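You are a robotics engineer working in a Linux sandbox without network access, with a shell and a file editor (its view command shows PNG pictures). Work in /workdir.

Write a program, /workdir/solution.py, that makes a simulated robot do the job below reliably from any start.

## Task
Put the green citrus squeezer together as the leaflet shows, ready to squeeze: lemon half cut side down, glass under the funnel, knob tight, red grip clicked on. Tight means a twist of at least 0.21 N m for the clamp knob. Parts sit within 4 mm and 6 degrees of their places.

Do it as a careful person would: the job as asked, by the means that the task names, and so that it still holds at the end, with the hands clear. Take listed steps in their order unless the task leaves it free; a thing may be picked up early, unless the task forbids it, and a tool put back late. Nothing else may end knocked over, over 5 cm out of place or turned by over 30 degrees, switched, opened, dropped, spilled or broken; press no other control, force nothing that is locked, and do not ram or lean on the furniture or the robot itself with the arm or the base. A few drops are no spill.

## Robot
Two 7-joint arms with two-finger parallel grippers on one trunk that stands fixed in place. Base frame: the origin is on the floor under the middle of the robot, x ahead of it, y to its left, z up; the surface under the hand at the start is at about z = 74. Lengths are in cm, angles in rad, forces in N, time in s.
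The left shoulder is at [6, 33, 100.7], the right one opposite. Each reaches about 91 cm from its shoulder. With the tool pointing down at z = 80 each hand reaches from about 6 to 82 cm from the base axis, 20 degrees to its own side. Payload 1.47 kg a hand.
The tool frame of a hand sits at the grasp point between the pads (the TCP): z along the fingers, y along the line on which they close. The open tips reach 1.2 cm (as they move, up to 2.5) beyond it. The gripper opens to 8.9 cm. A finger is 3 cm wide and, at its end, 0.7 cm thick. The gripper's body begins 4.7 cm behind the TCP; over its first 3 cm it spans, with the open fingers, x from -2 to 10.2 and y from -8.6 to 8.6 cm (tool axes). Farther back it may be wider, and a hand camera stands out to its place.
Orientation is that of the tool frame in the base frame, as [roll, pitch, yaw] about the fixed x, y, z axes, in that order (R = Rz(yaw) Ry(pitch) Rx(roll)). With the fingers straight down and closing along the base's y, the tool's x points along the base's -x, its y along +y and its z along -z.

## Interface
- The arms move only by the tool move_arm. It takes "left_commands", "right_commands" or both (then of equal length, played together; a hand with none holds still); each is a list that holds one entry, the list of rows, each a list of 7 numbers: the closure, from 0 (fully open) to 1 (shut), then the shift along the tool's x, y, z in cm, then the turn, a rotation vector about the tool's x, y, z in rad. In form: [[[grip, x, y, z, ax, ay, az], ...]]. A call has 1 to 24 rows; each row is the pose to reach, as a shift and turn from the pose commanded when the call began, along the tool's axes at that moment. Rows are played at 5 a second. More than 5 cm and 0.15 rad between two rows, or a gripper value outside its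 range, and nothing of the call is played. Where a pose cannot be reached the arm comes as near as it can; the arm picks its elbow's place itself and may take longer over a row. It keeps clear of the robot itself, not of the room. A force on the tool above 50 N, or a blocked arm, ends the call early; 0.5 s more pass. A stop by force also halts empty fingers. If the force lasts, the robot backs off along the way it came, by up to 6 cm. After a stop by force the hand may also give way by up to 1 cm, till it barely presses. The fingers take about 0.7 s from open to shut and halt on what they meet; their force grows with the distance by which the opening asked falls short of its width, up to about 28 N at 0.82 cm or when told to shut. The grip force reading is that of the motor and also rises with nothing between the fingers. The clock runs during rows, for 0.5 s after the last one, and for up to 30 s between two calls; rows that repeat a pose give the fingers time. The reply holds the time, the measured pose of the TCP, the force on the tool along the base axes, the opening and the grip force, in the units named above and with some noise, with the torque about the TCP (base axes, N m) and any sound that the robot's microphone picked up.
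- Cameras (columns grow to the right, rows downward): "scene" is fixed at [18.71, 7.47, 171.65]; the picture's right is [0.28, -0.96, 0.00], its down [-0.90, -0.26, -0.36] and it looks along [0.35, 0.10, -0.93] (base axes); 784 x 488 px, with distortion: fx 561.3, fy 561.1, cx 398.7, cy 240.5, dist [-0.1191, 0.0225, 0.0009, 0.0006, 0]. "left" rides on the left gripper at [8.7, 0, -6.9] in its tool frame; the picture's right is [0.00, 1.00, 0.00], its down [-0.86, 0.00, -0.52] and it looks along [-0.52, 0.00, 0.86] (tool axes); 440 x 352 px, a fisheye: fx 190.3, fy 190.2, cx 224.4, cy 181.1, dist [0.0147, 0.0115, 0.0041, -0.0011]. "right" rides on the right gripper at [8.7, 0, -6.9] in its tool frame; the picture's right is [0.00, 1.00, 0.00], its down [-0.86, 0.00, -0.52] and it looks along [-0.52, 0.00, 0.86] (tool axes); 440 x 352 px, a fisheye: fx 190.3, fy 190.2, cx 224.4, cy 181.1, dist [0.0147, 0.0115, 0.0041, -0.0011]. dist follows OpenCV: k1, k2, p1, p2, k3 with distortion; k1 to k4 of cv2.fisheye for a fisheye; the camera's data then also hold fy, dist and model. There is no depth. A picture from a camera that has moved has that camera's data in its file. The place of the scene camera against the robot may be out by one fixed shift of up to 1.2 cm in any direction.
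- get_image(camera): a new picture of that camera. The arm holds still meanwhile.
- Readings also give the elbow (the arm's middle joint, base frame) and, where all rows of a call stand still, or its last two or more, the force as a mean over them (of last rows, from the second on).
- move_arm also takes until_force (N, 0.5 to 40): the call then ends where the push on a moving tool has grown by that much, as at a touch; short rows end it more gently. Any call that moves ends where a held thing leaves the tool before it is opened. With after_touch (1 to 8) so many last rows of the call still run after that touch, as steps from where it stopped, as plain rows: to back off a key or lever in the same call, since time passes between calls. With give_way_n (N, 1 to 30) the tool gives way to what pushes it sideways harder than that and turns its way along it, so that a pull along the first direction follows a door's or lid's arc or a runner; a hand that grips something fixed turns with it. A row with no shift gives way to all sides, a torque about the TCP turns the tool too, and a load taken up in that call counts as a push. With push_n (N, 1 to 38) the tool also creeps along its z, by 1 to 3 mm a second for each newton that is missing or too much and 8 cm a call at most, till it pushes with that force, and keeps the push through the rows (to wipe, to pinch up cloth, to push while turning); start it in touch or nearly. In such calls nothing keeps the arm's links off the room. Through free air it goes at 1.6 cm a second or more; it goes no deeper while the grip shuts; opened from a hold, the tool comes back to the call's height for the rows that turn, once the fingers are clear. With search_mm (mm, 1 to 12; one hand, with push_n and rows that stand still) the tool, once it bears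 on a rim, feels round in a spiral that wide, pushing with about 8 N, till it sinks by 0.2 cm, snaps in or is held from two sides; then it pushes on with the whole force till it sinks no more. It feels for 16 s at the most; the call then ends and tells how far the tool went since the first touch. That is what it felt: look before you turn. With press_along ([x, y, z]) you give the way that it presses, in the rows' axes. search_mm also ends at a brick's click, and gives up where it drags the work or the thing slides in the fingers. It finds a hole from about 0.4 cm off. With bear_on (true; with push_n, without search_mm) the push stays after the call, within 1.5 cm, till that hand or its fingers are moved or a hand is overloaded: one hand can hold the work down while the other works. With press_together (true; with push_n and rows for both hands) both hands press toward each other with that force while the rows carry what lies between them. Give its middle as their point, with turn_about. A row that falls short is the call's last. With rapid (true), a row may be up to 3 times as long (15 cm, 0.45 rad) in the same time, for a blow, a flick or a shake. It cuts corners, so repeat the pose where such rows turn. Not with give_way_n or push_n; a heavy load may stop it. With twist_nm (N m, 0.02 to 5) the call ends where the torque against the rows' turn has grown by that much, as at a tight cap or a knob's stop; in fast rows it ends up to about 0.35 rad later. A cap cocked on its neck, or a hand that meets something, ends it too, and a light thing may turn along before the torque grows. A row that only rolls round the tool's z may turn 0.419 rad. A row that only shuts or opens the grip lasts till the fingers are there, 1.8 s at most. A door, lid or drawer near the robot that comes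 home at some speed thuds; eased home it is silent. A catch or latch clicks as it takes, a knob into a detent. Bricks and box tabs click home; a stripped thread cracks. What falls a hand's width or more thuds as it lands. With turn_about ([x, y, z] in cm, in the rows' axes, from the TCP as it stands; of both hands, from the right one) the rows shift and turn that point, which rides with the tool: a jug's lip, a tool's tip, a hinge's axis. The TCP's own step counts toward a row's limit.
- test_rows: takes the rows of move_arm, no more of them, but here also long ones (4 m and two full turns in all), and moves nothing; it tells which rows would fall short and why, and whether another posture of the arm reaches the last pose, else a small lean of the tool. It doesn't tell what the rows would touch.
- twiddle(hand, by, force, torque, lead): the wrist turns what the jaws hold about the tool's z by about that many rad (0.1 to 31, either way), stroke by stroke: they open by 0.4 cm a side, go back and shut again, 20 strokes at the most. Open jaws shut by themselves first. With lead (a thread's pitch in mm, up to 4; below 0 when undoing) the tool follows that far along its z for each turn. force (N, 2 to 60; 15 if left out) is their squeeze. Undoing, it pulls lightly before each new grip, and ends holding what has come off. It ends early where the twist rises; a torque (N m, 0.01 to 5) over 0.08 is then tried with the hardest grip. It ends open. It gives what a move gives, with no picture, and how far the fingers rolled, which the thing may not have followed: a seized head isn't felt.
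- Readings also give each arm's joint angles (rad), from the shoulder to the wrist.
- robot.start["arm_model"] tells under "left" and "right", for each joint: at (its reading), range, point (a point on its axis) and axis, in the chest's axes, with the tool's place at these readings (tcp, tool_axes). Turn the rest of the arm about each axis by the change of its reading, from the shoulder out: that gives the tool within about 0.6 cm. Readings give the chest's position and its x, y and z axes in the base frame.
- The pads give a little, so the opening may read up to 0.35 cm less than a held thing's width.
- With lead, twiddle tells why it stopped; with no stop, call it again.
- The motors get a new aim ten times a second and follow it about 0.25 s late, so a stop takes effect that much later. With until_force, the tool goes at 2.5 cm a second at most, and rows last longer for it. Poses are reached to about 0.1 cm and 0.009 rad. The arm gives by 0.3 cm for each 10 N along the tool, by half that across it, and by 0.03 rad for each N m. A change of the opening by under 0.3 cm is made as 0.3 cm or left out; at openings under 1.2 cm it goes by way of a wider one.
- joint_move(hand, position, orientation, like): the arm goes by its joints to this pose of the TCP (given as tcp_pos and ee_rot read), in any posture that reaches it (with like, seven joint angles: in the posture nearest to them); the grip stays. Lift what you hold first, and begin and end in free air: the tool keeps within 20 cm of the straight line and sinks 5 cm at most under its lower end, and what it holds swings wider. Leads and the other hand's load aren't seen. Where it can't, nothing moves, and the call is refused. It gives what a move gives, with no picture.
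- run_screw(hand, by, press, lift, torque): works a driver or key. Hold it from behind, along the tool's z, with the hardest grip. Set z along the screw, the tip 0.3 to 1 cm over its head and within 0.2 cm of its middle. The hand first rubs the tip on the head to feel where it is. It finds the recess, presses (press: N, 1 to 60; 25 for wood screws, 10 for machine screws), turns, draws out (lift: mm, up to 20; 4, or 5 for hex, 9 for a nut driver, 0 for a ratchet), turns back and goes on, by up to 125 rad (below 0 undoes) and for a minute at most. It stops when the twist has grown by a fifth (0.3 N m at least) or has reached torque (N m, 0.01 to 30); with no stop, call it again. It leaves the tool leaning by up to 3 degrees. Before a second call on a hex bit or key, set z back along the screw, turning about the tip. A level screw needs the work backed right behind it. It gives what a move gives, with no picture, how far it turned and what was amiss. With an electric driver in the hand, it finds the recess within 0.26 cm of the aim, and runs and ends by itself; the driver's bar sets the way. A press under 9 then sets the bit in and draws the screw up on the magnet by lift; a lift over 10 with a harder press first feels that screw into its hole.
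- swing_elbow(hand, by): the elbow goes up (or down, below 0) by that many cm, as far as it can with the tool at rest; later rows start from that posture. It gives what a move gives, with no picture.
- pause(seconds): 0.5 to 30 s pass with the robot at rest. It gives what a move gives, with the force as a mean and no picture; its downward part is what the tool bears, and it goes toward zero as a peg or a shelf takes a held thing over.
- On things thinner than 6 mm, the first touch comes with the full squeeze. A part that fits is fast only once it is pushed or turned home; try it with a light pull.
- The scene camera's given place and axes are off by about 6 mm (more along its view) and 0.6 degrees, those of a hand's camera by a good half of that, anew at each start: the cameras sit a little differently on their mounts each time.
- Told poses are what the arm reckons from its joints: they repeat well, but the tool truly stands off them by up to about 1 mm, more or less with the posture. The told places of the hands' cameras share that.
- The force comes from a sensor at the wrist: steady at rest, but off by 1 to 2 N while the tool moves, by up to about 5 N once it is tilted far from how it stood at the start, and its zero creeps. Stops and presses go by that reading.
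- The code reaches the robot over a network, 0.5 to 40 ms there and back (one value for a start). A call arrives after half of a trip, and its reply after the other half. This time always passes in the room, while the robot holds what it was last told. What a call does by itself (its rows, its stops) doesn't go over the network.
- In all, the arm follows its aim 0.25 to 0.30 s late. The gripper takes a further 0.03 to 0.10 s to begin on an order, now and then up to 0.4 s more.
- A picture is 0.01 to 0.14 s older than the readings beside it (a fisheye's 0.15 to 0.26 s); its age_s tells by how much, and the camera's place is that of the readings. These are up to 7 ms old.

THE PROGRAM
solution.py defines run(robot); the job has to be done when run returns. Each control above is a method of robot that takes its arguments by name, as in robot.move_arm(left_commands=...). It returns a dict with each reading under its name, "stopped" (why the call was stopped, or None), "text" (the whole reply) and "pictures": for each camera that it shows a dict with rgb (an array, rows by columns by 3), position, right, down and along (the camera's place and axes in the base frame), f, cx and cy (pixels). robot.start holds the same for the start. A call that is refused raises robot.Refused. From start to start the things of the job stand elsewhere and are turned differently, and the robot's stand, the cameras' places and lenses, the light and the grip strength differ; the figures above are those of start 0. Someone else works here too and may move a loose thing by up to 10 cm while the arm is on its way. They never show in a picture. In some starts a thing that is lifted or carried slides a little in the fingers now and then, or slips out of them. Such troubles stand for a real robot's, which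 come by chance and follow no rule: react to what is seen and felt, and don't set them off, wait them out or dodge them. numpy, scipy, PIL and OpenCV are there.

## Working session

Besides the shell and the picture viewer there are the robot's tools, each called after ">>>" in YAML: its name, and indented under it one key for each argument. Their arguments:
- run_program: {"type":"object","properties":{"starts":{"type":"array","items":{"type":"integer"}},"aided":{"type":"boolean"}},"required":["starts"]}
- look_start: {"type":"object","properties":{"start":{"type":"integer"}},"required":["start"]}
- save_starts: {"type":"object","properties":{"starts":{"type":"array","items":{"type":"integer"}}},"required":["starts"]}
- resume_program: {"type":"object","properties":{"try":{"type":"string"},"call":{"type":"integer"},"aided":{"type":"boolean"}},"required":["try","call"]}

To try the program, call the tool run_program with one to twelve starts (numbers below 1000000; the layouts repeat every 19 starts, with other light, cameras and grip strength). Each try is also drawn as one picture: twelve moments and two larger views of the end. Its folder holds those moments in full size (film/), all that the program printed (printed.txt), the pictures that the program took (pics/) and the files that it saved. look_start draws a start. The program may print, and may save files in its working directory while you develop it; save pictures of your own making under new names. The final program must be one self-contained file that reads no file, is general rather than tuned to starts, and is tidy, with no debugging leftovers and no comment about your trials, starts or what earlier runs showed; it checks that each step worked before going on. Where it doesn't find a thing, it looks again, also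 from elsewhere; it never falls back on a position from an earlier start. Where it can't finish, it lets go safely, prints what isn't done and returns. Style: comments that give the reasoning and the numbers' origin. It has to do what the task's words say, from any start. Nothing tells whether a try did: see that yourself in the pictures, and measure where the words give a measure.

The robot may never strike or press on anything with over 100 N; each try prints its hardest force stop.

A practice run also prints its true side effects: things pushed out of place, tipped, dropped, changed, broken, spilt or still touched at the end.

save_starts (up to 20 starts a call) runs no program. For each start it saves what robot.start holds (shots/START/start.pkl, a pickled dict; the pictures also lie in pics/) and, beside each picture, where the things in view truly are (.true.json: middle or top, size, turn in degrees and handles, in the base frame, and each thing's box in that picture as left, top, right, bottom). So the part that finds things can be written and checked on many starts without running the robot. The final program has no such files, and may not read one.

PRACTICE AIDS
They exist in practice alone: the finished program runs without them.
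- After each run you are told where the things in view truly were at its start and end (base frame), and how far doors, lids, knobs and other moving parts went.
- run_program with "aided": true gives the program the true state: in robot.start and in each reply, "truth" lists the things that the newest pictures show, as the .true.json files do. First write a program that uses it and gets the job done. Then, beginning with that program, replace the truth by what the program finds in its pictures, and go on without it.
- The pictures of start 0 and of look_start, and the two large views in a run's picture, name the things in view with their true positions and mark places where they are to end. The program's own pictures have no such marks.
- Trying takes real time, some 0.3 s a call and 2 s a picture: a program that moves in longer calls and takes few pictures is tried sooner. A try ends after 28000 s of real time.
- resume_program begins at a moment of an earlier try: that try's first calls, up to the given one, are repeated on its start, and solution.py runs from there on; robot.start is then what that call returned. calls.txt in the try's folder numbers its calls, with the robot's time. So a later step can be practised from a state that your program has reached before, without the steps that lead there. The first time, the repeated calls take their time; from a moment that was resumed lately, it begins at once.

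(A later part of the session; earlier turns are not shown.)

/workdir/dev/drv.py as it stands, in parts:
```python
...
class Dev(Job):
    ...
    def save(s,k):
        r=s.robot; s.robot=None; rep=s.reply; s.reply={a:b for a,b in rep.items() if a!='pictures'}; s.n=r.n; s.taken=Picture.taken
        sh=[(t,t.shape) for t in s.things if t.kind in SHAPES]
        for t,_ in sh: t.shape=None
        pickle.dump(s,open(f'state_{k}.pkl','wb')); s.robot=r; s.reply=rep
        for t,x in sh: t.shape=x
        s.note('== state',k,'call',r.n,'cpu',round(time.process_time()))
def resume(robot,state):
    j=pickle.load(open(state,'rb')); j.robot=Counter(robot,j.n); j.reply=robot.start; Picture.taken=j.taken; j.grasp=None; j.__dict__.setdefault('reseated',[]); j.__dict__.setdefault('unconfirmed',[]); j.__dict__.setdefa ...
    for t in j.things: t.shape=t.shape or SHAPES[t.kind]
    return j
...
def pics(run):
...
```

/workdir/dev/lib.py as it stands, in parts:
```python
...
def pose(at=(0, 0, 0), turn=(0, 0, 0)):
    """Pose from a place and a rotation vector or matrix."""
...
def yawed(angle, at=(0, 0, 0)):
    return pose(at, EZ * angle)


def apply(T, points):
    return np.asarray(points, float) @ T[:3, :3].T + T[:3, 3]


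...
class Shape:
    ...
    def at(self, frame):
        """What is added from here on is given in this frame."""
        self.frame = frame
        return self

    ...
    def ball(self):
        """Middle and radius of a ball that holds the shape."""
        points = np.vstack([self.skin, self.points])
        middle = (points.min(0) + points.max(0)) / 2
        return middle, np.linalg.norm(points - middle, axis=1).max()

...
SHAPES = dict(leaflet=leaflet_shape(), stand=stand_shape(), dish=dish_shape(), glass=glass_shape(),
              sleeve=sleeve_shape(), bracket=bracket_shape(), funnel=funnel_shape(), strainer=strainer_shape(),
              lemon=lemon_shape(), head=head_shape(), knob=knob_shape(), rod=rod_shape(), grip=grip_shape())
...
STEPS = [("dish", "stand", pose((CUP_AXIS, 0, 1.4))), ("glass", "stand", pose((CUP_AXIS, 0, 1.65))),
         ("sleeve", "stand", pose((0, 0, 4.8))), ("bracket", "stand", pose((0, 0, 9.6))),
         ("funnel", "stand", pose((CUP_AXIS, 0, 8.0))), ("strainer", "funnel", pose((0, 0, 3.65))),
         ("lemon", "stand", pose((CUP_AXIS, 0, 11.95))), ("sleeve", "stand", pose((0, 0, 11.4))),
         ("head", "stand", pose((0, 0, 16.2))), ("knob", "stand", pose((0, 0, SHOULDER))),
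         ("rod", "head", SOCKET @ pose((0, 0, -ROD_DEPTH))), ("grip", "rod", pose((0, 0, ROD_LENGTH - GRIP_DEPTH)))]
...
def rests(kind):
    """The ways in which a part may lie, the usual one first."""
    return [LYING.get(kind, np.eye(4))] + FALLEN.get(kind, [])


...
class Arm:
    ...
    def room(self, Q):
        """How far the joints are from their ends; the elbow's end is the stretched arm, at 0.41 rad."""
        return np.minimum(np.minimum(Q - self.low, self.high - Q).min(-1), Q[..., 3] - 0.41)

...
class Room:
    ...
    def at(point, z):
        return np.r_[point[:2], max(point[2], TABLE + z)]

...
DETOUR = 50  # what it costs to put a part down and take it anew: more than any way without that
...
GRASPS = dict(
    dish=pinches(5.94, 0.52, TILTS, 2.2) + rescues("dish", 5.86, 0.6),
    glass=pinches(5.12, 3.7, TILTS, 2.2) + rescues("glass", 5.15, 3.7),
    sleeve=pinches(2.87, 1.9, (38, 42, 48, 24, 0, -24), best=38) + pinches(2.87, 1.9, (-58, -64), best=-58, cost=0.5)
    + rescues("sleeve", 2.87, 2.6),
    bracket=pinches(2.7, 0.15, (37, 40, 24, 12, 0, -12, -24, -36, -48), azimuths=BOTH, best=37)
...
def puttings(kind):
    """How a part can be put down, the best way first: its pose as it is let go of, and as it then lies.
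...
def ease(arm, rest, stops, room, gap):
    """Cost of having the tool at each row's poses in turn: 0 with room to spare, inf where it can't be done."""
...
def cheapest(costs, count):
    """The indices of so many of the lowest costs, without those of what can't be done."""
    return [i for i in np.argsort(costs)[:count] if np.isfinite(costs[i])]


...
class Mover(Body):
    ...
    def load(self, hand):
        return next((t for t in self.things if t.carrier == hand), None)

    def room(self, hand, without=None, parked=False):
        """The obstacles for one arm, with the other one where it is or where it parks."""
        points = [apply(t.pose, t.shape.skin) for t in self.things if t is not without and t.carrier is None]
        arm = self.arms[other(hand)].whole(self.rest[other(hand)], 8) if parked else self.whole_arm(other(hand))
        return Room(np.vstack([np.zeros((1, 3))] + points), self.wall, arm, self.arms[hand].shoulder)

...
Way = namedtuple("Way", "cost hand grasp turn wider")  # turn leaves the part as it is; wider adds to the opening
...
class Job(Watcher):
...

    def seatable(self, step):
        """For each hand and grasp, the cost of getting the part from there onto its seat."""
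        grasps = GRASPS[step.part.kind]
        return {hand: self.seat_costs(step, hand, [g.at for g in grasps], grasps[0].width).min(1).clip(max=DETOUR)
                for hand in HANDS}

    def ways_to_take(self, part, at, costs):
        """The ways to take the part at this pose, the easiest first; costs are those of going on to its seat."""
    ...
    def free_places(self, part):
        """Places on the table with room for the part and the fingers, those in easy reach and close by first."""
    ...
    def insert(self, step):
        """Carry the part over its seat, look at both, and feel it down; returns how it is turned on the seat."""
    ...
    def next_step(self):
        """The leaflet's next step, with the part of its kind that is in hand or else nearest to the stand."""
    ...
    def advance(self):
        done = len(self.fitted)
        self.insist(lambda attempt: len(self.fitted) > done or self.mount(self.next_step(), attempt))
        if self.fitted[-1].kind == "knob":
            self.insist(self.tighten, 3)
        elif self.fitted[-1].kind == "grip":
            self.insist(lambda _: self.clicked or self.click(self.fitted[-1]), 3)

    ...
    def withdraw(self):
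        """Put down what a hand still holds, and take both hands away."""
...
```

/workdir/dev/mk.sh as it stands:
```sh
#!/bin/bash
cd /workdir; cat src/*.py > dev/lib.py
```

```bash
cd /workdir && cat src/45_top.py
```

```text
# ---------------------------------------------------------------- finding
# A picture is laid out on the table's plane. The table is plain, so whatever
# differs from it there is a thing, and a shape's silhouette tells which.

CELL = 0.25
GRID = np.stack(np.meshgrid(np.arange(24, 100, CELL), np.arange(-56, 76, CELL), TABLE, indexing="ij"), -1)[:, :, 0]


def cell_of(point):
    return np.rint((np.asarray(point)[..., :2] - GRID[0, 0, :2]) / CELL).astype(int)


def grown(mask, cm):
    """The mask made wider by so many cm, or narrower below 0."""
    n = 2 * int(round(abs(cm) / CELL)) + 1
    change = cv2.dilate if cm > 0 else cv2.erode
    return change(mask.astype(np.uint8), cv2.getStructuringElement(cv2.MORPH_ELLIPSE, (n, n))) > 0


def patches(mask, least):
    """The connected parts of a mask that cover more than so many square cm."""
    labels = ndimage.label(mask)[0]
    return [labels == k for k in np.flatnonzero(np.bincount(labels.ravel()) * CELL ** 2 > least) if k]


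def cut(image, corner, size):
    """A window of a map, with zeros beyond the map's border."""
    move = np.float32([[1, 0, -corner[1]], [0, 1, -corner[0]]])
    return cv2.warpAffine(image, move, (int(size[1]), int(size[0])), flags=cv2.INTER_NEAREST)


def ramp(values, none, full):
    return np.clip((values - none) / (full - none), 0, 1).astype(np.float32)


def surface(colour, plain, sample):
    """Follow the light and shade of the surface that the sample cells show: its colour, and where it lies bare."""
    usual = np.median(colour[sample], 0)
    likely = bare = plain & (np.abs(colour - usual) < (0.6, 0.035, 0.05)).all(2)
    for _ in range(3):
        weight = bare.astype(np.float32)[..., None]
        ground = cv2.GaussianBlur(colour * weight, (0, 0), 8) + 0.002 * usual
        ground /= cv2.GaussianBlur(weight, (0, 0), 8)[..., None] + 0.002
        bare = likely & (np.abs(colour - ground) < (0.08, 0.02, 0.03)).all(2)
    return ground, bare


def paints(contrast, rough):
    """How well each cell fits each colour. The contrasts are logarithms; shadows darken the table by up to 0.3."""
    light, red, yellow = contrast.transpose(2, 0, 1)
    maps = dict(green=ramp(red, -0.09, -0.16), red=ramp(red, 0.2, 0.36), yellow=ramp(yellow, 0.2, 0.45))
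    grey = 1 - np.max(list(maps.values()), 0)
    maps["odd"] = np.max([ramp(light, -0.28, -0.45), ramp(light, 0.08, 0.16), ramp(red, -0.007, -0.016),
                          ramp(yellow, -0.014, -0.03), ramp(rough, 10, 18), 1 - grey], 0)
    maps["black"] = grey * ramp(light, -0.5, -0.78)
    maps["steel"] = grey * maps["odd"] * (1 - 0.4 * ramp(light, -0.8, -1.1))
    maps["clear"] = grey * ramp(red, -0.005, -0.013) * ramp(light, -0.45, -0.25) * ramp(yellow, -0.07, -0.04)
    return maps


class TopView:
    def __init__(self, picture):
        self.picture, self.eye = picture, picture.frame[:3, 3]
        uv, coarse = picture.project(GRID), GRID[::4, ::4]
        covered = picture.hidden(coarse.reshape(-1, 3), picture.loads).reshape(coarse.shape[:2])
        # Pixels per cm along the line of sight, where they are fewest.
        sharpness = picture.data["f"] * (self.eye[2] - TABLE) / ((GRID - self.eye) ** 2).sum(2)
        self.sharpness = np.float32(sharpness).clip(0, 9)
        self.seen = picture.inside(uv, 6) & (self.sharpness > 2.2) & ~grown(covered.repeat(4, 0).repeat(4, 1), 1)
        self.open = self.seen
        smooth, dx, dy = picture.slopes
        rgb = picture.sample(smooth, uv) + 10
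        r, g, b = np.log(rgb).transpose(2, 0, 1)
        colour = cv2.GaussianBlur(np.dstack([(r + g + b) / 3, r - g, g - b]), (0, 0), 0.8)
        rough = cv2.blur(picture.sample(np.sqrt((dx * dx + dy * dy).mean(2)), uv) / rgb.mean(2), (3, 3))
        # The work table is what most of the ground ahead of the robot shows.
        ahead = self.seen & (np.abs(GRID[..., :2] - (60, 20)) < (18, 42)).all(2)
        ahead = ahead if ahead.any() else ~ahead
        rough /= np.percentile(rough[ahead], 35) + 1e-6
        plain = self.seen & (rough < 2.2)
        ground, bare = surface(colour, plain, ahead & (rough < 2.2))
        # Its edge is a line that parts it from a floor of much the same colour, which shows only near the robot.
        self.table = np.zeros(self.seen.shape, bool)
        for cells in patches(grown(bare, -0.25), 100):
            self.table |= cells & (GRID[cells][:, 0].max() > 50)
        # A part may also stand on the paler table that joins it on the right.
        paler = plain & (colour[..., 0] > ground[..., 0] - 0.1) & (colour[..., 2] < ground[..., 2] - 0.06)
        for cells in sorted(patches(paler, 100), key=np.sum)[-1:]:
            if GRID[cells][:, 1].mean() < 0:
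                pale = surface(colour, plain & ~bare, cells)[0]
                nearer = ndimage.distance_transform_edt(~cells) < ndimage.distance_transform_edt(~self.table | cells)
                ground = np.where(nearer[..., None], pale, ground)
                self.table |= cells
        self.paints = {name: np.uint8(255 * paint) for name, paint in paints(colour - ground, rough).items()}

    def silhouette(self, shape, at):
        """The corner cell of a window round the shape, and the cells in it that the shape covers."""
        points = apply(at, shape.beads)
        reach = (self.eye[2] - TABLE) / np.maximum(self.eye[2] - points[:, 2:], 0.2 * (self.eye[2] - TABLE))
        cells = cell_of(self.eye + (points - self.eye) * reach)
        corner = np.clip(cells.min(0) - 9, 0, np.array(GRID.shape[:2]) - 1)
        end = np.maximum(cells.max(0) + 9, corner + 1)
        window, back = GRID[corner[0]:end[0], corner[1]:end[1]], inv(at)
        mask = shape.hides(apply(back, window.reshape(-1, 3)), apply(back, self.eye), 0)
        return corner, mask.reshape(window.shape[:2])

    def explain(self, things, top):
        """Leave open only that part of the table's top which these things don't account for."""
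        covered = np.zeros(self.seen.shape, bool)
        for thing in things:
            if thing.carrier is None and thing.kind != "other":
                shape = SILHOUETTES["glass"] if thing.kind == "glass" else thing.shape
                (i, j), mask = self.silhouette(shape, thing.pose)
                covered[i:i + mask.shape[0], j:j + mask.shape[1]] |= mask
        self.open = self.seen & top & ~grown(covered, 0.75)
        return self

    def worth(self, point, cells):
        """How good a view of this place these cells give, in pixels per cm."""
        return cut(self.sharpness * cells, cell_of(point) - 12, (25, 25)).mean()

    def overlap(self, kind, at, reach):
        """For each shift within reach (cells): the right colour in the silhouette, its area, that colour round it."""
        corner, mask = self.silhouette(SILHOUETTES[kind], at)
        size = np.array(mask.shape) + 2 * reach
        seen = cut(self.open.view(np.uint8), corner - reach, size).astype(np.float32)
        paint = cut(self.paints[PAINT.get(kind, "steel")], corner - reach, size) * seen / 255
        rim = 0.3 * (grown(mask, 0.5) & ~mask) + (grown(mask, 1.75) & ~grown(mask, 0.5))
        # What can't be seen counts a little against the shape, so that it isn't found behind things.
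        return [cv2.matchTemplate(image, np.float32(cells), cv2.TM_CCORR)
                for image, cells in ((paint, mask), (0.1 + 0.9 * seen, mask), (paint, rim))]


def table_top(views):
    """The cells of the tables, which stand square to the robot; one view alone may take some floor for table."""
    top = np.zeros(GRID.shape[:2], bool)
    agreed = np.sum([v.table for v in views], 0) > 0.4 * np.sum([v.seen for v in views], 0)
    for cells in patches(grown(agreed, -0.25), 150):
        columns = np.flatnonzero(cells.any(0))
        front = int(np.percentile(cells.argmax(0)[columns], 25))
        top[front:np.flatnonzero(cells.any(1))[-1], columns[0]:columns[-1]] = True
    return top


class Spot:
    """A patch of the table where something unexplained stands; slack is how far from its middle that may be."""

    def __init__(self, cells, maps, slack=1.5):
        self.cells, self.maps, self.slack, self.points = cells, maps, slack, GRID[cells]
        self.colours = {name: paint[cells].sum() * CELL ** 2 for name, paint in maps.items()}
        self.middle = (self.points.min(0) + self.points.max(0)) / 2
        self.radius = np.linalg.norm(self.points - self.middle, axis=1).max()
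        self.depths = CELL * ndimage.distance_transform_edt(cells)[cells]
        self.solid = self.depths.max() > 1.15  # thinner spots are shadows and the table's edge

    def pieces(self):
        """A wide spot is several things run together: pieces the size of the rod, round its thickest places."""
        left, pieces = self.depths * (self.radius > 5), []
        while left.max() > 0.45 and len(pieces) < 8:
            middle = self.points[left.argmax()]
            pieces.append(Spot(self.cells & (np.linalg.norm(GRID - middle, axis=2) < 6), self.maps, 4))
            left = left * (np.linalg.norm(self.points - middle, axis=1) > 5)
        return pieces


def spots(views, known):
    """Patches that most views see covered: seen from elsewhere, a thing covers other table, but the same foot."""
    top = table_top(views)
    weights = [v.sharpness ** 2 * v.explain(known, top).open for v in views]
    total = 255 * (sum(weights) + 1e-3)
    mean = {name: sum(w * v.paints[name] for w, v in zip(weights, views)) / total for name in views[0].paints}
    return [Spot(cells, mean) for cells in patches(grown(grown(grown(mean["odd"] > 0.55, -0.25), 0.75), -0.5), 2)]


def placings(kind, spot, rest):
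    """The ways in which a part may rest like that with its middle on a spot, and the step in yaw between them."""
    period = np.pi / 4 if kind == "knob" and on_end(rest) else np.pi if kind in (*LENGTHS, "rod") else 2 * np.pi
    count = 1 if spins(kind, rest) else int(np.ceil(period / (0.21 if kind == "rod" else 0.4)))
    poses = [yawed(k * period / count, TABLE * EZ) @ rest for k in range(count)]
    middle = SILHOUETTES[kind].ball[0]
    return [shifted(at, (spot.middle - apply(at, middle)) * (1, 1, 0)) for at in poses], period / count


def likeness(kind, at, views, reach):
    """The best overlap (0 to 1) of silhouette and colour within reach cm of the pose, and the pose that has it."""
    cells = int(reach / CELL)
    inside, area, round_it = np.sum([v.overlap(kind, at, cells) for v in views], 0)
    score = inside / (area + 1) * inside / (inside + round_it + 1)
    best = np.unravel_index(score.argmax(), score.shape)
    return float(score[best]), shifted(at, np.r_[(np.array(best) - cells) * CELL, 0])


def spun(kind, at, angle):
    """A resting part turned about the upright through its middle."""
    return turned_about(at, apply(at, SILHOUETTES[kind].ball[0]), EZ * angle)


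def fit(kind, rest, spot, views, known):
    """The part that would explain a spot best, and how well: the overlap of its silhouette times its edges' support."""
    size, painted = SILHOUETTES[kind].ball[1], spot.colours[PAINT.get(kind, "steel")]
    if painted < 0.15 * size ** 2 or spot.radius < (0.8 if kind == "rod" else 0.35) * size:
        return 0.0, None
    worths = np.array([v.worth(spot.middle, v.open) for v in views])
    views = [views[i] for i in np.argsort(-worths)[:4] if worths[i] >= 0.5 * worths.max()]
    pictures = [v.picture for v in views]
    reach = min(abs(spot.radius - size) + spot.slack, 8)
    poses, step = placings(kind, spot, rest)
    rough = sorted((likeness(kind, at, views[:2], reach) for at in poses), key=lambda r: -r[0])
    found = [(0.0, None)]
    tried = rough if kind == "lemon" else rough[:3]  # its silhouette hardly tells which way it leans
    for at in [at for score, at in tried if score > max(0.3, 0.85 * rough[0][0])]:
        turns = (0,) if spins(kind, rest) else np.arange(-2, 3) * step / 5
        thing = Thing(kind, max((likeness(kind, spun(kind, at, a), views, 1) for a in turns), key=lambda r: r[0])[1])
        if kind == "rod":
            edges = rod_ends(thing, pictures)
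        else:
            edges = measure(on_table(thing, 0.3, step / 4), pictures, known)
        found.append((edges * likeness(kind, thing.pose, views, 0.25)[0], thing))
    return max(found, key=lambda f: f[0])


def rod_ends(rod, pictures):
    """Slide the rod, and turn it end for end, to where its middle line changes at its ends and at the collar's.

    Its long edges are of no use: the polished steel mirrors the table. Returns how clear the changes are (0 to 1).
    """
    along = np.arange(-25, 10 * ROD_LENGTH + 26) / 10
    strip = np.stack(np.meshgrid((0.0,), (-0.25, 0, 0.25), along, indexing="ij"), -1)[0]
    strip[..., 0] -= 0.35  # the top of the rod
    change = np.zeros(len(along))
    for picture in pictures:
        colour = np.log(picture.sample(picture.slopes[0], picture.project(apply(rod.pose, strip))) + 10)
        step = np.linalg.norm(ndimage.gaussian_filter1d(colour, 2, axis=1, order=1), axis=2).mean(0)
        change += step / (step + 3 * np.median(step) + 1e-6) / len(pictures)
    marks = np.array([0, ROD_STUB, ROD_COLLAR, ROD_LENGTH])
    clear, slide, turned = max((np.interp(slide + ends, along, change).mean(), slide, turned)
                               for slide in np.arange(-10, 11) / 10
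                               for turned, ends in enumerate((marks, ROD_LENGTH - marks)))
    rod.pose = shifted(rod.pose, slide * rod.pose[:3, 2] * (1, 1, 0))
    rod.pose = spun("rod", rod.pose, np.pi * turned)
    return clear


def identify(kinds, places, views, known, dropped):
    """Share the spots out among the wanted kinds so that the fits are best in sum; returns (score, thing) pairs."""
    fits = {}
    for kind in set(kinds):
        ways = rests(kind)[:None if dropped else 1]
        fits[kind] = [max((fit(kind, rest, spot, views, known) for rest in ways), key=lambda f: f[0])
                      for spot in places]
    table = np.array([[score for score, _ in fits[kind]] for kind in kinds]).reshape(len(kinds), len(places))
    shared = [fits[kinds[i]][j] for i, j in zip(*linear_sum_assignment(-table ** 2)) if table[i, j] > 0]
    found = []
    for score, thing in sorted(shared, key=lambda f: -f[0]):
        if all(np.linalg.norm((thing.middle - t.middle)[:2]) > 2.5 for _, t in found):  # two spots, one thing
            found.append((score, thing))
    return found


def hole_vote(part, pictures, others):
    """Above 0 where the pictures show the part's hole at the end where its pose has it, below 0 where at the other."""
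    ring, vote = np.array([heading(a) for a in np.arange(8) * np.pi / 4]), 0.0
    for picture, (z, outward) in product(pictures, ((0, -1), (LENGTHS[part.kind], 1))):
        points = apply(part.pose, np.stack([0.25 * ring, 0.88 * ring]) + z * EZ)
        ray, uv = picture.frame[:3, 3] - points.mean((0, 1)), picture.project(points)
        sharpness = picture.data["f"] * outward * (part.pose[:3, 2] @ ray) / (ray @ ray)
        hidden = picture.hidden(points.reshape(-1, 3), [t for t in others if t is not part]).any()
        if sharpness > 1.5 and picture.inside(uv).all() and not hidden:
            middle, wall = np.median(picture.sample(picture.slopes[0], uv)[..., 0], 1)
            vote += outward * sharpness ** 2 * (middle / (wall + 1) - 0.77)  # a hole has 0.3 to 0.7 of the wall's light
    return vote


def floor_vote(part, pictures, others):
    """The same for dish and strainer: seen aslant, an upright one shows where its floor meets its far wall."""
    foot, vote = pose((*part.pose[:2, 3], TABLE + 0.27)), 0.0
    for picture in pictures:
        x, y, _ = ray = foot[:3, 3] - picture.frame[:3, 3]
        corners, arc = polygon(FLOORS[part.kind], 24, np.arctan2(y, x) - np.pi / 4)[:7], Shape()
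        for a, b in zip(corners, corners[1:]):
            arc.line((*a, 0), (*b, 0))
        share, seen = support(Thing("floor", foot, shape=arc), [picture], [t for t in others if t is not part], 1.5)
        if seen > 10 and picture.data["f"] * np.hypot(x, y) / (ray @ ray) > 4:  # pixels for each cm of the wall
            vote += share - 0.3
    return vote * part.pose[2, 2]


def face(part, pictures, others):
    """Turn a part's pose end for end if the pictures say so; tells whether it did."""
    wrong = (floor_vote if part.kind in FLOORS else hole_vote)(part, pictures, others) < 0
    if wrong:
        part.pose = part.pose @ end_for_end(part.kind)
    return wrong


def find_parts(kinds, views, known, dropped):
    """The scores of the parts that are found, by part.

    Once a part is accounted for, one close beside it has a spot of its own; in the last round spots are cut up.
    """
    found, left = {}, list(kinds)
    for cut_up in (False, False, True):
        places = spots(views, known + list(found)) if left else []
        places = [piece for spot in places for piece in spot.pieces()] if cut_up else places
        for score, part in identify(left, places, views, known + list(found), dropped):
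            if score > (0.3 if cut_up else 0.25) * CLEARNESS[part.kind]:
                found[part] = score
                left.remove(part.kind)
    return found


def clutter(views, known):
    """Whatever else stands about, as heaps that are the higher the wider they are."""
    heaps, skins = Shape(), cKDTree(np.vstack([apply(t.pose, t.shape.skin)[:, :2] for t in known]))
    for spot in spots(views, known):
        if spot.solid and np.median(skins.query(spot.points[:, :2])[0]) > 2:  # nearer than that it is a thing's shadow
            heaps.skin = np.vstack([heaps.skin, spot.points + np.minimum(1 + 3.4 * spot.depths, 11)[:, None] * EZ])
    heaps.points = np.zeros((1, 3))
    return Thing("other", np.eye(4), shape=heaps)


def find_stand(views, shape=SHAPES["stand"]):
    """The stand as the newest view that shows it well has it. One view alone needs no calibration.

    Parts on the stand cover half its green foot, so the colour only proposes places and the edges decide.
    """
    for view in views[::-1]:
        found = [(0.0, None)]
        for spot in (s for s in spots([view], []) if s.colours["green"] > 25):
            poses, step = placings("stand", spot, np.eye(4))
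            rough = sorted((likeness("stand", at, [view], 8) for at in poses), key=lambda r: -r[0])
            for _, at in rough[:8]:
                stand = Thing("stand", at, shape=shape)
                for shift, turn in ((0.8, step / 3), (0.3, step / 8)):
                    edges = measure(on_table(stand, shift, turn), [view.picture], [])
                if likeness("stand", stand.pose, [view], 0.25)[0] > 0.7 * rough[0][0] > 0.15:
                    found.append((edges, stand))
        score, stand = max(found, key=lambda f: f[0])
        if score > 0.48:
            return Thing("stand", stand.pose)
    return None


def find_leaflet(views):
    """The leaflet's foot is a straight line of 42 cm, with table before it and at its ends, and none behind it."""
    table = grown(np.any([v.table for v in views], 0), 0.75)
    covered = np.float32(np.any([v.seen for v in views], 0) * np.where(table, -1, 1))
    x, y = np.meshgrid(np.arange(-56, 57) * CELL, np.arange(-112, 113) * CELL, indexing="ij")
    found = []
    for yaw in np.radians(np.arange(-20, 21, 2)):
        deep, wide = x * np.cos(yaw) + y * np.sin(yaw), np.abs(y * np.cos(yaw) - x * np.sin(yaw))
        zones = ((deep > 0) & (deep < 7) & (wide < 21), (deep < 0) & (deep > -3) & (wide < 21),
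                 (deep > 0) & (deep < 4) & (wide > 21) & (wide < 26))
        pattern = sum(share * zone / zone.sum() for share, zone in zip((0.5, -0.3, -0.2), zones))
        score = cv2.filter2D(covered, -1, np.float32(pattern), borderType=cv2.BORDER_CONSTANT)
        best = np.unravel_index(score.argmax(), score.shape)
        found.append((score[best], yaw, *GRID[best][:2]))
    score, yaw, x, y = max(found)
    if score < 0.55:
        return None
    leaflet = Thing("leaflet", yawed(yaw, (x, y, TABLE)))
    measure(on_table(leaflet, 0.5, 0.015), [v.picture for v in views], [])
    return leaflet
```

```bash
cd /workdir && cat >> dev/drv.py <<'EOT'
def head_drop(robot,state,upto=9,kind='head'):
    j=resume(robot,state); j.__class__=Dropper; j.drops=[kind]; j.rng=np.random.default_rng(int(time.time()*1e3)%10000)
    pickle.dump(pickle.load(open(os.path.dirname(state)+'/start.pkl','rb')),open('start.pkl','wb'))
    try:
        for k in range(len(j.fitted),upto):
            j.tag=f'{k}{STEPS[k][0]}'; j.advance(); j.save(k+1)
        j.withdraw(); print('END',j.reply['clock'],'cpu',round(time.process_time()))
    except Stuck as e: print('STUCK',j.tag,j.robot.n,e); j.withdraw()
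    except Exception: print('CRASH',j.tag,j.robot.n,traceback.format_exc()[-700:])
EOT
cat > dev/mkhead.sh <<'EOF'
#!/bin/bash
cd /workdir; dev/mk.sh
cat > solution.py <<EOT
import os
os.environ['OMP_NUM_THREADS']=os.environ['OPENBLAS_NUM_THREADS']='1'
import sys; sys.path.insert(0,'/workdir/dev')
from drv import *
def run(robot): head_drop(robot,'/workdir/runs/$1/state_8.pkl')
EOT
grep "== state 8 " runs/$1/notes.txt
EOF
chmod +x dev/mkhead.sh; dev/mkhead.sh 059_start120
```

```text
 288 p65     611 == state 8 call 288 cpu 56
```

>>> resume_program:
  try: "059_start120"
  call: 288
  aided: true

```text
start 120: the program ran to its end; ended at 1925 s after 383 calls; force stops 0; side effects: none; picture: runs/070_start120/film.png
truly, at the start (base frame, cm): squeezer stand middle [53.7, 10.1, 85.8], turned -86.0 degrees; drip dish middle [41.7, 45.8, 74.7], turned -154.0 degrees; juice glass middle [37.2, 22.9, 76.8], turned 176.0 degrees; spacer sleeve middle [48.9, 25.6, 76.4], turned -32.0 degrees; spacer sleeve middle [65.7, 17.0, 76.4], turned 166.0 degrees; funnel bracket middle [61.5, 40.0, 74.9], turned -27.0 degrees; juice funnel middle [59.2, 26.6, 76.2], turned -24.0 degrees; round strainer middle [39.4, 7.6, 74.8], turned 0.0 degrees; small lemon half middle [52.6, -11.3, 75.7], turned -15.0 degrees; squeezer head middle [53.2, -2.6, 78.1], turned 88.0 degrees; lever rod middle [61.4, -14.2, 74.7], turned 65.0 degrees; clamp knob middle [36.6, -19.7, 75.0], turned -129.0 degrees; lever grip middle [39.3, -1.1, 75.2], turned -81.0 degrees; crank knob middle [41.2, 60.5, 75.6], turned -90.0 degrees; crown nut middle [50.2, 60.5, 74.8], turned -90.0 degrees
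truly, at the end (base frame, cm): squeezer stand middle [53.7, 10.1, 85.8], turned -86.0 degrees; drip dish middle [52.3, 10.0, 76.1], turned -90.0 degrees; juice glass middle [52.3, 10.1, 78.5], turned 119.0 degrees; spacer sleeve middle [58.4, 10.4, 87.8], turned -17.0 degrees; spacer sleeve middle [58.5, 10.4, 81.2], turned 169.0 degrees; funnel bracket middle [54.1, 10.1, 84.4], turned -86.0 degrees; juice funnel middle [52.3, 10.0, 84.2], turned -49.0 degrees; round strainer middle [52.3, 9.9, 86.6], turned 17.0 degrees; small lemon half middle [52.2, 10.1, 87.7], turned -29.0 degrees; squeezer head middle [52.1, 30.1, 77.1], turned 27.0 degrees; lever rod middle [61.4, -14.2, 74.7], turned 65.0 degrees; clamp knob middle [36.6, -19.7, 75.0], turned -129.0 degrees; lever grip middle [37.6, -2.6, 75.2], turned -80.0 degrees; crank knob middle [41.2, 60.5, 75.6], turned -90.0 degrees; crown nut middle [50.2, 60.5, 74.8], turned -90.0 degrees; mill paddle middle [40.2, 71.0, 78.7], turned -90.0 degrees
304 8head the head not where expected None []
313 8head the head has fallen off None []
375 8head the head can't be taken so that it goes onto its seat None []
434 8head the head can't be taken so that it goes onto its seat None []
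494 8head the head can't be taken so that it goes onto its seat None []
552 8head the head can't be taken so that it goes onto its seat None []
611 8head the head can't be taken so that it goes onto its seat None []
669 8head the head can't be taken so that it goes onto its seat None []
STUCK 8head 669 the head can't be taken so that it goes onto its seat
```

```bash
cd /workdir && cut -c1-200 runs/070_start120/notes.txt | head -90
```

```text
 291 p65     624 reach head left 8 16 [49.21 -3.07 85.96] tilt 0.15 cost 0.17
 292 p66     624 hover head 0.55 [0.09 -0.03 0.03 | 0.0 -0.0 -0.4]
 292 p66     624        true-mine [-0.10 0.11 0.03] yaw 88.0 tilt 0
 292 p66     624   near grip 0.92 98.39
 292 p66     624   near rod 0.64 42.92
 292 p66     624   near stand 0.75 218.12
 296 p66     632 closed head 2.72 27.90
 300 p68     635 hold 61.57 63.78 [0.03 -0.00 -0.03 | -0.0 -0.2 0.0] [0.02 -0.00 -0.04]
 300 p68     635        true-mine [-0.10 0.09 0.04] yaw 87.0 tilt 0
 301 p68     637 DROP head 3 [49.35 -3.02 92.34]
 304 p68     646 TROUBLE the head not where expected None []
 304 p68     646 seated 0 0.00 [0.00 0.00 0.00] 0.00
 309 p70     660 seated 2 0.18 [0.57 -0.32 0.28] 0.00
 313 p72     666        true-mine [0.15 0.03 -0.05] yaw -67.0 tilt 90 | stand true-mine [-0.05 0.05 -0.30] yaw -86.0 tilt 0
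 313 p72     666 TROUBLE the head has fallen off None []
 317 p72     686 reach head right 110 8 [36.44 7.78 80.43] tilt 57.58 cost 125.48
 318 p73     686 hover head 0.58 [0.13 0.06 0.16 | 0.1 -0.2 -0.0]
 318 p73     686        true-mine [-0.05 0.08 -0.07] yaw -67.0 tilt 90
 318 p73     686   near grip 0.23 31.46
 318 p73     686   near knob 0.70 31.01
 318 p73     686   near stand 0.72 186.57
 322 p73     695 closed head 6.00 27.60
 326 p75     698 hold 68.27 74.65 [0.01 -0.00 0.00 | 0.1 -0.5 -0.0] [-0.03 -0.01 0.03]
 326 p75     698        true-mine [-0.01 0.01 -0.14] yaw -68.0 tilt 90
 329 p75     739      >> move_arm {'stopped': "stopped in row 16 (right hand): the force on the tool changed by as much as was asked; the commanded pose now lies on the row's line, as far along as the
 332 p75     744 reach head right 110 8 [42.75 24.01 80.38] tilt 57.70 cost 124.36
 333 p76     744 hover head 0.56 [-0.11 -0.07 0.12 | -0.4 0.9 -0.0]
 333 p76     744        true-mine [-0.02 -0.02 -0.07] yaw 27.0 tilt 90
 333 p76     744   near stand 0.75 208.50
 337 p76     752 closed head 6.00 28.10
 341 p78     754 hold 79.90 80.19 [0.01 -0.00 -0.01 | 0.0 -0.1 0.0] [0.00 -0.00 -0.01]
 341 p78     754        true-mine [-0.03 0.00 -0.06] yaw 26.0 tilt 90
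 343 p78     789      >> move_arm {'stopped': "stopped in row 15 (right hand): the force on the tool changed by as much as was asked; the commanded pose now lies on the row's line, as far along as the
 344 p78     791      >> move_arm {'stopped': "stopped in row 4 (right hand): the force on the tool changed by as much as was asked; the commanded pose now lies on the row's line, as far along as the 
 347 p78     795 reach head right 110 8 [42.79 24.03 80.39] tilt 57.41 cost 124.36
 348 p79     795 hover head 0.53 [0.01 -0.01 0.19 | -0.5 0.9 -0.0]
 348 p79     795        true-mine [0.09 -0.04 -0.06] yaw 27.0 tilt 90
 348 p79     795   near stand 0.75 208.77
 352 p79     803 closed head 6.00 27.60
 356 p81     806 hold 73.79 74.72 [0.07 0.00 -0.04 | 0.0 -0.7 0.0] [0.02 0.00 -0.01]
 356 p81     806        true-mine [-0.03 0.03 -0.10] yaw 26.0 tilt 90
 358 p81     841      >> move_arm {'stopped': "stopped in row 16 (right hand): the force on the tool changed by as much as was asked; the commanded pose now lies on the row's line, as far along as the
 361 p81     845 reach head right 110 8 [42.82 24.13 80.49] tilt 57.12 cost 124.36
 362 p82     845 hover head 0.58 [-0.11 -0.08 0.12 | -0.5 1.0 -0.0]
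 362 p82     845        true-mine [0.08 -0.02 -0.07] yaw 27.0 tilt 90
 362 p82     845   near stand 0.74 208.50
 366 p82     853 closed head 6.00 28.00
 370 p84     856 hold 73.92 74.58 [0.07 -0.00 -0.05 | 0.0 -0.7 0.0] [0.02 -0.00 -0.01]
 370 p84     856        true-mine [0.10 0.09 -0.02] yaw 25.0 tilt 90
 372 p84     890      >> move_arm {'stopped': "stopped in row 16 (right hand): the force on the tool changed by as much as was asked; the commanded pose now lies on the row's line, as far along as the
 373 p84     892      >> move_arm {'stopped': "stopped in row 4 (right hand): the force on the tool changed by as much as was asked; the commanded pose now lies on the row's line, as far along as the 
 375 p84     895 TROUBLE the head can't be taken so that it goes onto its seat None []
 376 p84     896 reach head right 110 8 [42.84 24.09 80.48] tilt 57.47 cost 124.36
 377 p85     896 hover head 0.56 [0.03 -0.01 0.14 | -0.6 1.1 -0.0]
 377 p85     896        true-mine [0.03 0.00 -0.07] yaw 27.0 tilt 90
 377 p85     896   near stand 0.74 206.55
 381 p85     905 closed head 6.00 27.90
 385 p87     908 hold 76.16 78.13 [0.09 -0.00 -0.04 | -0.0 -0.9 0.0] [0.02 0.00 0.00]
 385 p87     908        true-mine [0.13 0.10 -0.09] yaw 25.0 tilt 90
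 387 p87     942      >> move_arm {'stopped': "stopped in row 15 (right hand): the force on the tool changed by as much as was asked; the commanded pose now lies on the row's line, as far along as the
 390 p87     946 reach head right 110 8 [42.80 24.10 80.38] tilt 57.58 cost 124.36
 391 p88     946 hover head 0.57 [0.05 -0.01 0.15 | -0.7 1.4 -0.0]
 391 p88     946        true-mine [-0.01 -0.01 -0.08] yaw 26.0 tilt 90
 391 p88     946   near stand 0.75 208.57
 395 p88     955 closed head 6.00 28.20
 399 p90     958 hold 66.36 71.82 [0.01 -0.00 -0.01 | 0.1 -0.5 -0.0] [-0.03 -0.01 0.01]
 399 p90     958        true-mine [0.03 0.11 -0.13] yaw 26.0 tilt 90
 401 p90     992      >> move_arm {'stopped': "stopped in row 15 (right hand): the force on the tool changed by as much as was asked; the commanded pose now lies on the row's line, as far along as the
 402 p90     994      >> move_arm {'stopped': "stopped in row 4 (right hand): the force on the tool changed by as much as was asked; the commanded pose now lies on the row's line, as far along as the 
 405 p90     998 reach head right 110 8 [42.85 24.08 80.40] tilt 57.30 cost 124.36
 406 p91     998 hover head 0.58 [0.01 -0.01 0.11 | -0.1 0.2 -0.0]
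 406 p91     998        true-mine [0.02 0.01 -0.06] yaw 27.0 tilt 90
 406 p91     998   near stand 0.73 208.14
 410 p91    1006 closed head 6.00 28.20
 414 p93    1009 hold 73.50 74.24 [-0.01 -0.00 -0.00 | 0.0 0.2 0.0] [0.00 -0.01 -0.01]
 414 p93    1009        true-mine [0.08 0.08 -0.00] yaw 26.0 tilt 90
 416 p93    1044      >> move_arm {'stopped': "stopped in row 16 (right hand): the force on the tool changed by as much as was asked; the commanded pose now lies on the row's line, as far along as the
 417 p93    1045      >> move_arm {'stopped': "stopped in row 4 (right hand): the force on the tool changed by as much as was asked; the commanded pose now lies on the row's line, as far along as the 
 420 p93    1049 reach head right 110 8 [42.79 24.04 80.43] tilt 57.30 cost 124.36
 421 p94    1049 hover head 0.59 [-0.09 -0.06 0.14 | -0.5 0.9 -0.0]
 421 p94    1049        true-mine [0.16 -0.05 -0.06] yaw 27.0 tilt 90
 421 p94    1049   near stand 0.72 212.73
 425 p94    1058 closed head 6.00 28.10
 429 p96    1060 hold 80.21 81.33 [0.04 -0.00 -0.01 | -0.0 -0.3 0.0] [0.01 0.00 0.01]
 429 p96    1060        true-mine [0.13 0.05 -0.06] yaw 25.0 tilt 90
 431 p96    1095      >> move_arm {'stopped': "stopped in row 16 (right hand): the force on the tool changed by as much as was asked; the commanded pose now lies on the row's line, as far along as the
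 432 p96    1097      >> move_arm {'stopped': "stopped in row 4 (right hand): the force on the tool changed by as much as was asked; the commanded pose now lies on the row's line, as far along as the 
 434 p96    1099 TROUBLE the head can't be taken so that it goes onto its seat None []
 435 p96    1101 reach head right 110 8 [42.86 24.09 80.45] tilt 57.18 cost 124.36
 436 p97    1101 hover head 0.57 [0.02 -0.01 0.13 | -0.6 1.2 -0.0]
```

View /workdir/runs/070_start120/film.png

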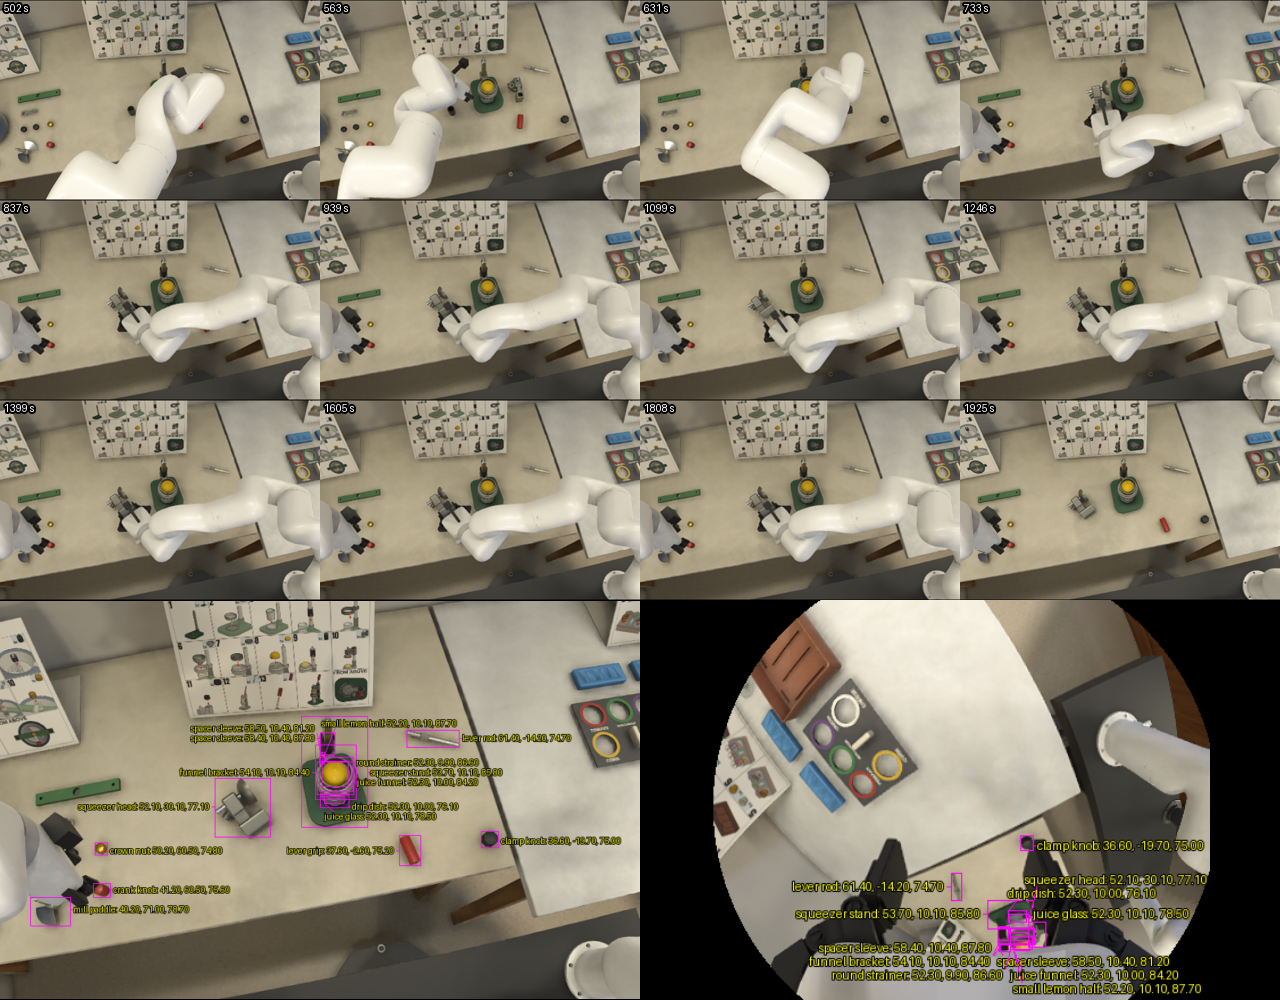

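```bash
cd /workdir && export OMP_NUM_THREADS=1 OPENBLAS_NUM_THREADS=1 && cat > dev/k4.py <<'EOT'
import sys; sys.path.insert(0,'/workdir/dev')
from drv import *
import lib
class R: start=None
b,P=pics('070_start120')
j=pickle.load(open('/workdir/runs/059_start120/state_8.pkl','rb'))
for t in j.things: t.shape=t.shape or SHAPES[t.kind]
j.note=lambda *a:None
step=j.next_step(); part=step.part
t0=time.process_time(); costs=j.seatable(step); print('seatable',time.process_time()-t0)
G=GRASPS['head']; R_=rests('head')
def rest_of(g): return int(np.argmax([g.up@r[2,:3] for r in R_]))
for i,g in enumerate(G):
    if g.cost>=DETOUR: print(i,rest_of(g),g.width,np.round(g.at[:3,2],2),np.round(g.at[:3,0],1),round(g.cost,1), 'leans',[int(np.degrees(np.arccos(-r[2,:3]@g.at[:3,2]))) for r in R_]) if rest_of(g) in (3,4,5) else None
j.reply=P[75].read
for gi in (110,):
    g=G[gi]; part.pose=inv(g.at); part.carrier='right'; j.grasp=g
    hand='right'; places=j.free_places(part); room=j.room(hand,parked=True)
    for n,(put,lies) in enumerate(puttings('head')):
        centred = pose(-apply(lies, part.shape.ball[0]) * (1, 1, 0))
        frames = [yawed(k * np.pi / 6, place) @ centred for place in places for k in range(12)]
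        tools = [frame @ put @ inv(part.pose) for frame in frames]
        cost = ease(j.arms[hand], j.rest[hand], list(map(pick_stops, tools)), room, g.opening)
        ok=cheapest(cost,30); t0=time.process_time()
        ag=[ (j.ways_to_take(part, frames[i] @ lies, costs) or [Way(999,0,G[0],0,0)])[0] for i in ok[:5]]
        print(n//2,round(put[2,3],1),np.isfinite(cost).sum(),np.round(cost[ok[:3]],1),[(round(w.cost,1),G.index(w.grasp)) for w in ag],round(time.process_time()-t0,1))
EOT
python3 dev/k4.py
```

```text
seatable 0.11719924800000003
102 3 6.0 [-0.26 -0.97 -0.  ] [ 1.  -0.3  0. ] 80.2 leans [90, 104, 136, 22, 137, 143, 85, 75]
103 3 6.0 [-0.26 -0.97 -0.  ] [-1.   0.3 -0. ] 80.2 leans [90, 104, 136, 22, 137, 143, 85, 75]
104 3 6.0 [-0. -1. -0.] [ 1. -0.  0.] 77.1 leans [90, 90, 121, 16, 152, 152, 90, 89]
105 3 6.0 [-0. -1. -0.] [-1.  0. -0.] 77.1 leans [90, 90, 121, 16, 152, 152, 90, 89]
106 3 6.0 [ 0.26 -0.97 -0.  ] [ 1.   0.3 -0. ] 76.0 leans [90, 75, 107, 21, 167, 155, 94, 104]
107 3 6.0 [ 0.26 -0.97 -0.  ] [-1.  -0.3  0. ] 76.0 leans [90, 75, 107, 21, 167, 155, 94, 104]
108 3 6.0 [ 0.5  -0.87  0.  ] [0.9 0.5 0. ] 73.9 leans [90, 61, 92, 32, 177, 150, 98, 120]
109 3 6.0 [ 0.5  -0.87  0.  ] [-0.9 -0.5 -0. ] 73.9 leans [90, 61, 92, 32, 177, 150, 98, 120]
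110 4 6.0 [ 0.5   0.87 -0.  ] [ 0.9 -0.5  0. ] 73.9 leans [90, 61, 29, 145, 57, 47, 98, 120]
111 4 6.0 [ 0.26  0.97 -0.  ] [-1.   0.3 -0. ] 76.0 leans [90, 75, 43, 157, 42, 36, 94, 105]
112 4 6.0 [ 0.26  0.97 -0.  ] [ 1.  -0.3  0. ] 75.0 leans [90, 75, 43, 157, 42, 36, 94, 105]
113 4 6.0 [-0.  1. -0.] [-1.  0. -0.] 76.1 leans [90, 90, 58, 163, 27, 27, 90, 90]
114 4 6.0 [-0.  1. -0.] [ 1. -0.  0.] 76.1 leans [90, 90, 58, 163, 27, 27, 90, 90]
115 4 6.0 [-0.26  0.97 -0.  ] [-1.  -0.3  0. ] 78.2 leans [90, 104, 72, 158, 12, 24, 85, 74]
116 4 6.0 [-0.26  0.97 -0.  ] [ 1.   0.3 -0. ] 78.2 leans [90, 104, 72, 158, 12, 24, 85, 74]
117 4 6.0 [-0.5   0.87 -0.  ] [-0.9 -0.5 -0. ] 80.3 leans [90, 118, 87, 147, 2, 29, 81, 60]
118 4 6.0 [-0.5   0.87 -0.  ] [0.9 0.5 0. ] 80.3 leans [90, 118, 87, 147, 2, 29, 81, 60]
119 4 6.0 [-0.71  0.71  0.  ] [-0.7 -0.7  0. ] 83.4 leans [90, 133, 102, 133, 17, 39, 78, 45]
120 4 6.0 [-0.71  0.71  0.  ] [ 0.7  0.7 -0. ] 83.4 leans [90, 133, 102, 133, 17, 39, 78, 45]
121 5 6.0 [ 0.26  0.97 -0.  ] [-1.   0.3 -0. ] 76.0 leans [90, 75, 43, 157, 42, 36, 94, 105]
122 5 6.0 [ 0.26  0.97 -0.  ] [ 1.  -0.3  0. ] 76.0 leans [90, 75, 43, 157, 42, 36, 94, 105]
123 5 6.0 [ 0.  1. -0.] [-1.  0. -0.] 78.1 leans [90, 90, 58, 163, 27, 27, 90, 90]
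124 5 6.0 [ 0.  1. -0.] [ 1. -0.  0.] 78.1 leans [90, 90, 58, 163, 27, 27, 90, 90]
125 5 6.0 [-0.26  0.97 -0.  ] [-1.  -0.3 -0. ] 79.2 leans [90, 104, 72, 158, 12, 24, 85, 74]
126 5 6.0 [-0.26  0.97 -0.  ] [1.  0.3 0. ] 79.2 leans [90, 104, 72, 158, 12, 24, 85, 74]
127 5 6.0 [-0.5   0.87 -0.  ] [-0.9 -0.5  0. ] 82.3 leans [90, 118, 87, 147, 2, 29, 81, 60]
128 5 6.0 [-0.5   0.87 -0.  ] [ 0.9  0.5 -0. ] 82.3 leans [90, 118, 87, 147, 2, 29, 81, 60]
129 5 6.0 [-0.71  0.71 -0.  ] [-0.7 -0.7  0. ] 84.4 leans [90, 133, 102, 133, 17, 39, 78, 45]
130 5 6.0 [-0.71  0.71 -0.  ] [ 0.7  0.7 -0. ] 84.4 leans [90, 133, 102, 133, 17, 39, 78, 45]
0 0.3 0 [] [] 0.0
0 1.2 0 [] [] 0.0
1 9.2 18 [0.3 0.3 0.4] [(np.float64(112.1), 37), (np.float64(112.6), 35), (np.float64(112.6), 35), (np.float64(112.5), 35), (np.float64(112.6), 34)] 2.3
1 10.1 20 [0.3 0.3 0.3] [(np.float64(112.1), 37), (np.float64(112.6), 35), (np.float64(112.6), 35), (np.float64(112.6), 34), (np.float64(112.5), 35)] 2.4
2 8.4 15 [0.2 0.2 0.2] [(np.float64(112.0), 73), (np.float64(112.6), 70), (np.float64(112.6), 70), (np.float64(112.2), 73), (np.float64(113.0), 68)] 2.5
2 9.3 15 [0.2 0.2 0.2] [(np.float64(112.0), 73), (np.float64(112.6), 70), (np.float64(112.6), 70), (np.float64(112.2), 73), (np.float64(113.0), 68)] 2.5
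3 3.3 0 [] [] 0.0
3 4.2 0 [] [] 0.0
4 2.1 13 [0.3 0.4 0.4] [(np.float64(124.2), 110), (np.float64(124.3), 110), (np.float64(124.3), 110), (np.float64(124.3), 110), (np.float64(124.3), 110)] 0.9
4 3.0 15 [0.3 0.4 0.4] [(np.float64(124.2), 110), (np.float64(124.3), 110), (np.float64(124.3), 110), (np.float64(124.3), 110), (np.float64(124.7), 110)] 0.8
5 1.8 19 [0.2 0.3 0.3] [(np.float64(126.0), 122), (np.float64(126.1), 122), (np.float64(126.1), 121), (np.float64(126.1), 122), (np.float64(126.1), 122)] 0.7
5 2.7 19 [0.2 0.3 0.3] [(np.float64(126.0), 122), (np.float64(126.1), 122), (np.float64(126.1), 122), (np.float64(126.1), 121), (np.float64(126.1), 122)] 0.7
6 6.4 0 [] [] 0.0
6 7.3 0 [] [] 0.0
7 1.6 0 [] [] 0.0
7 2.6 0 [] [] 0.0
```

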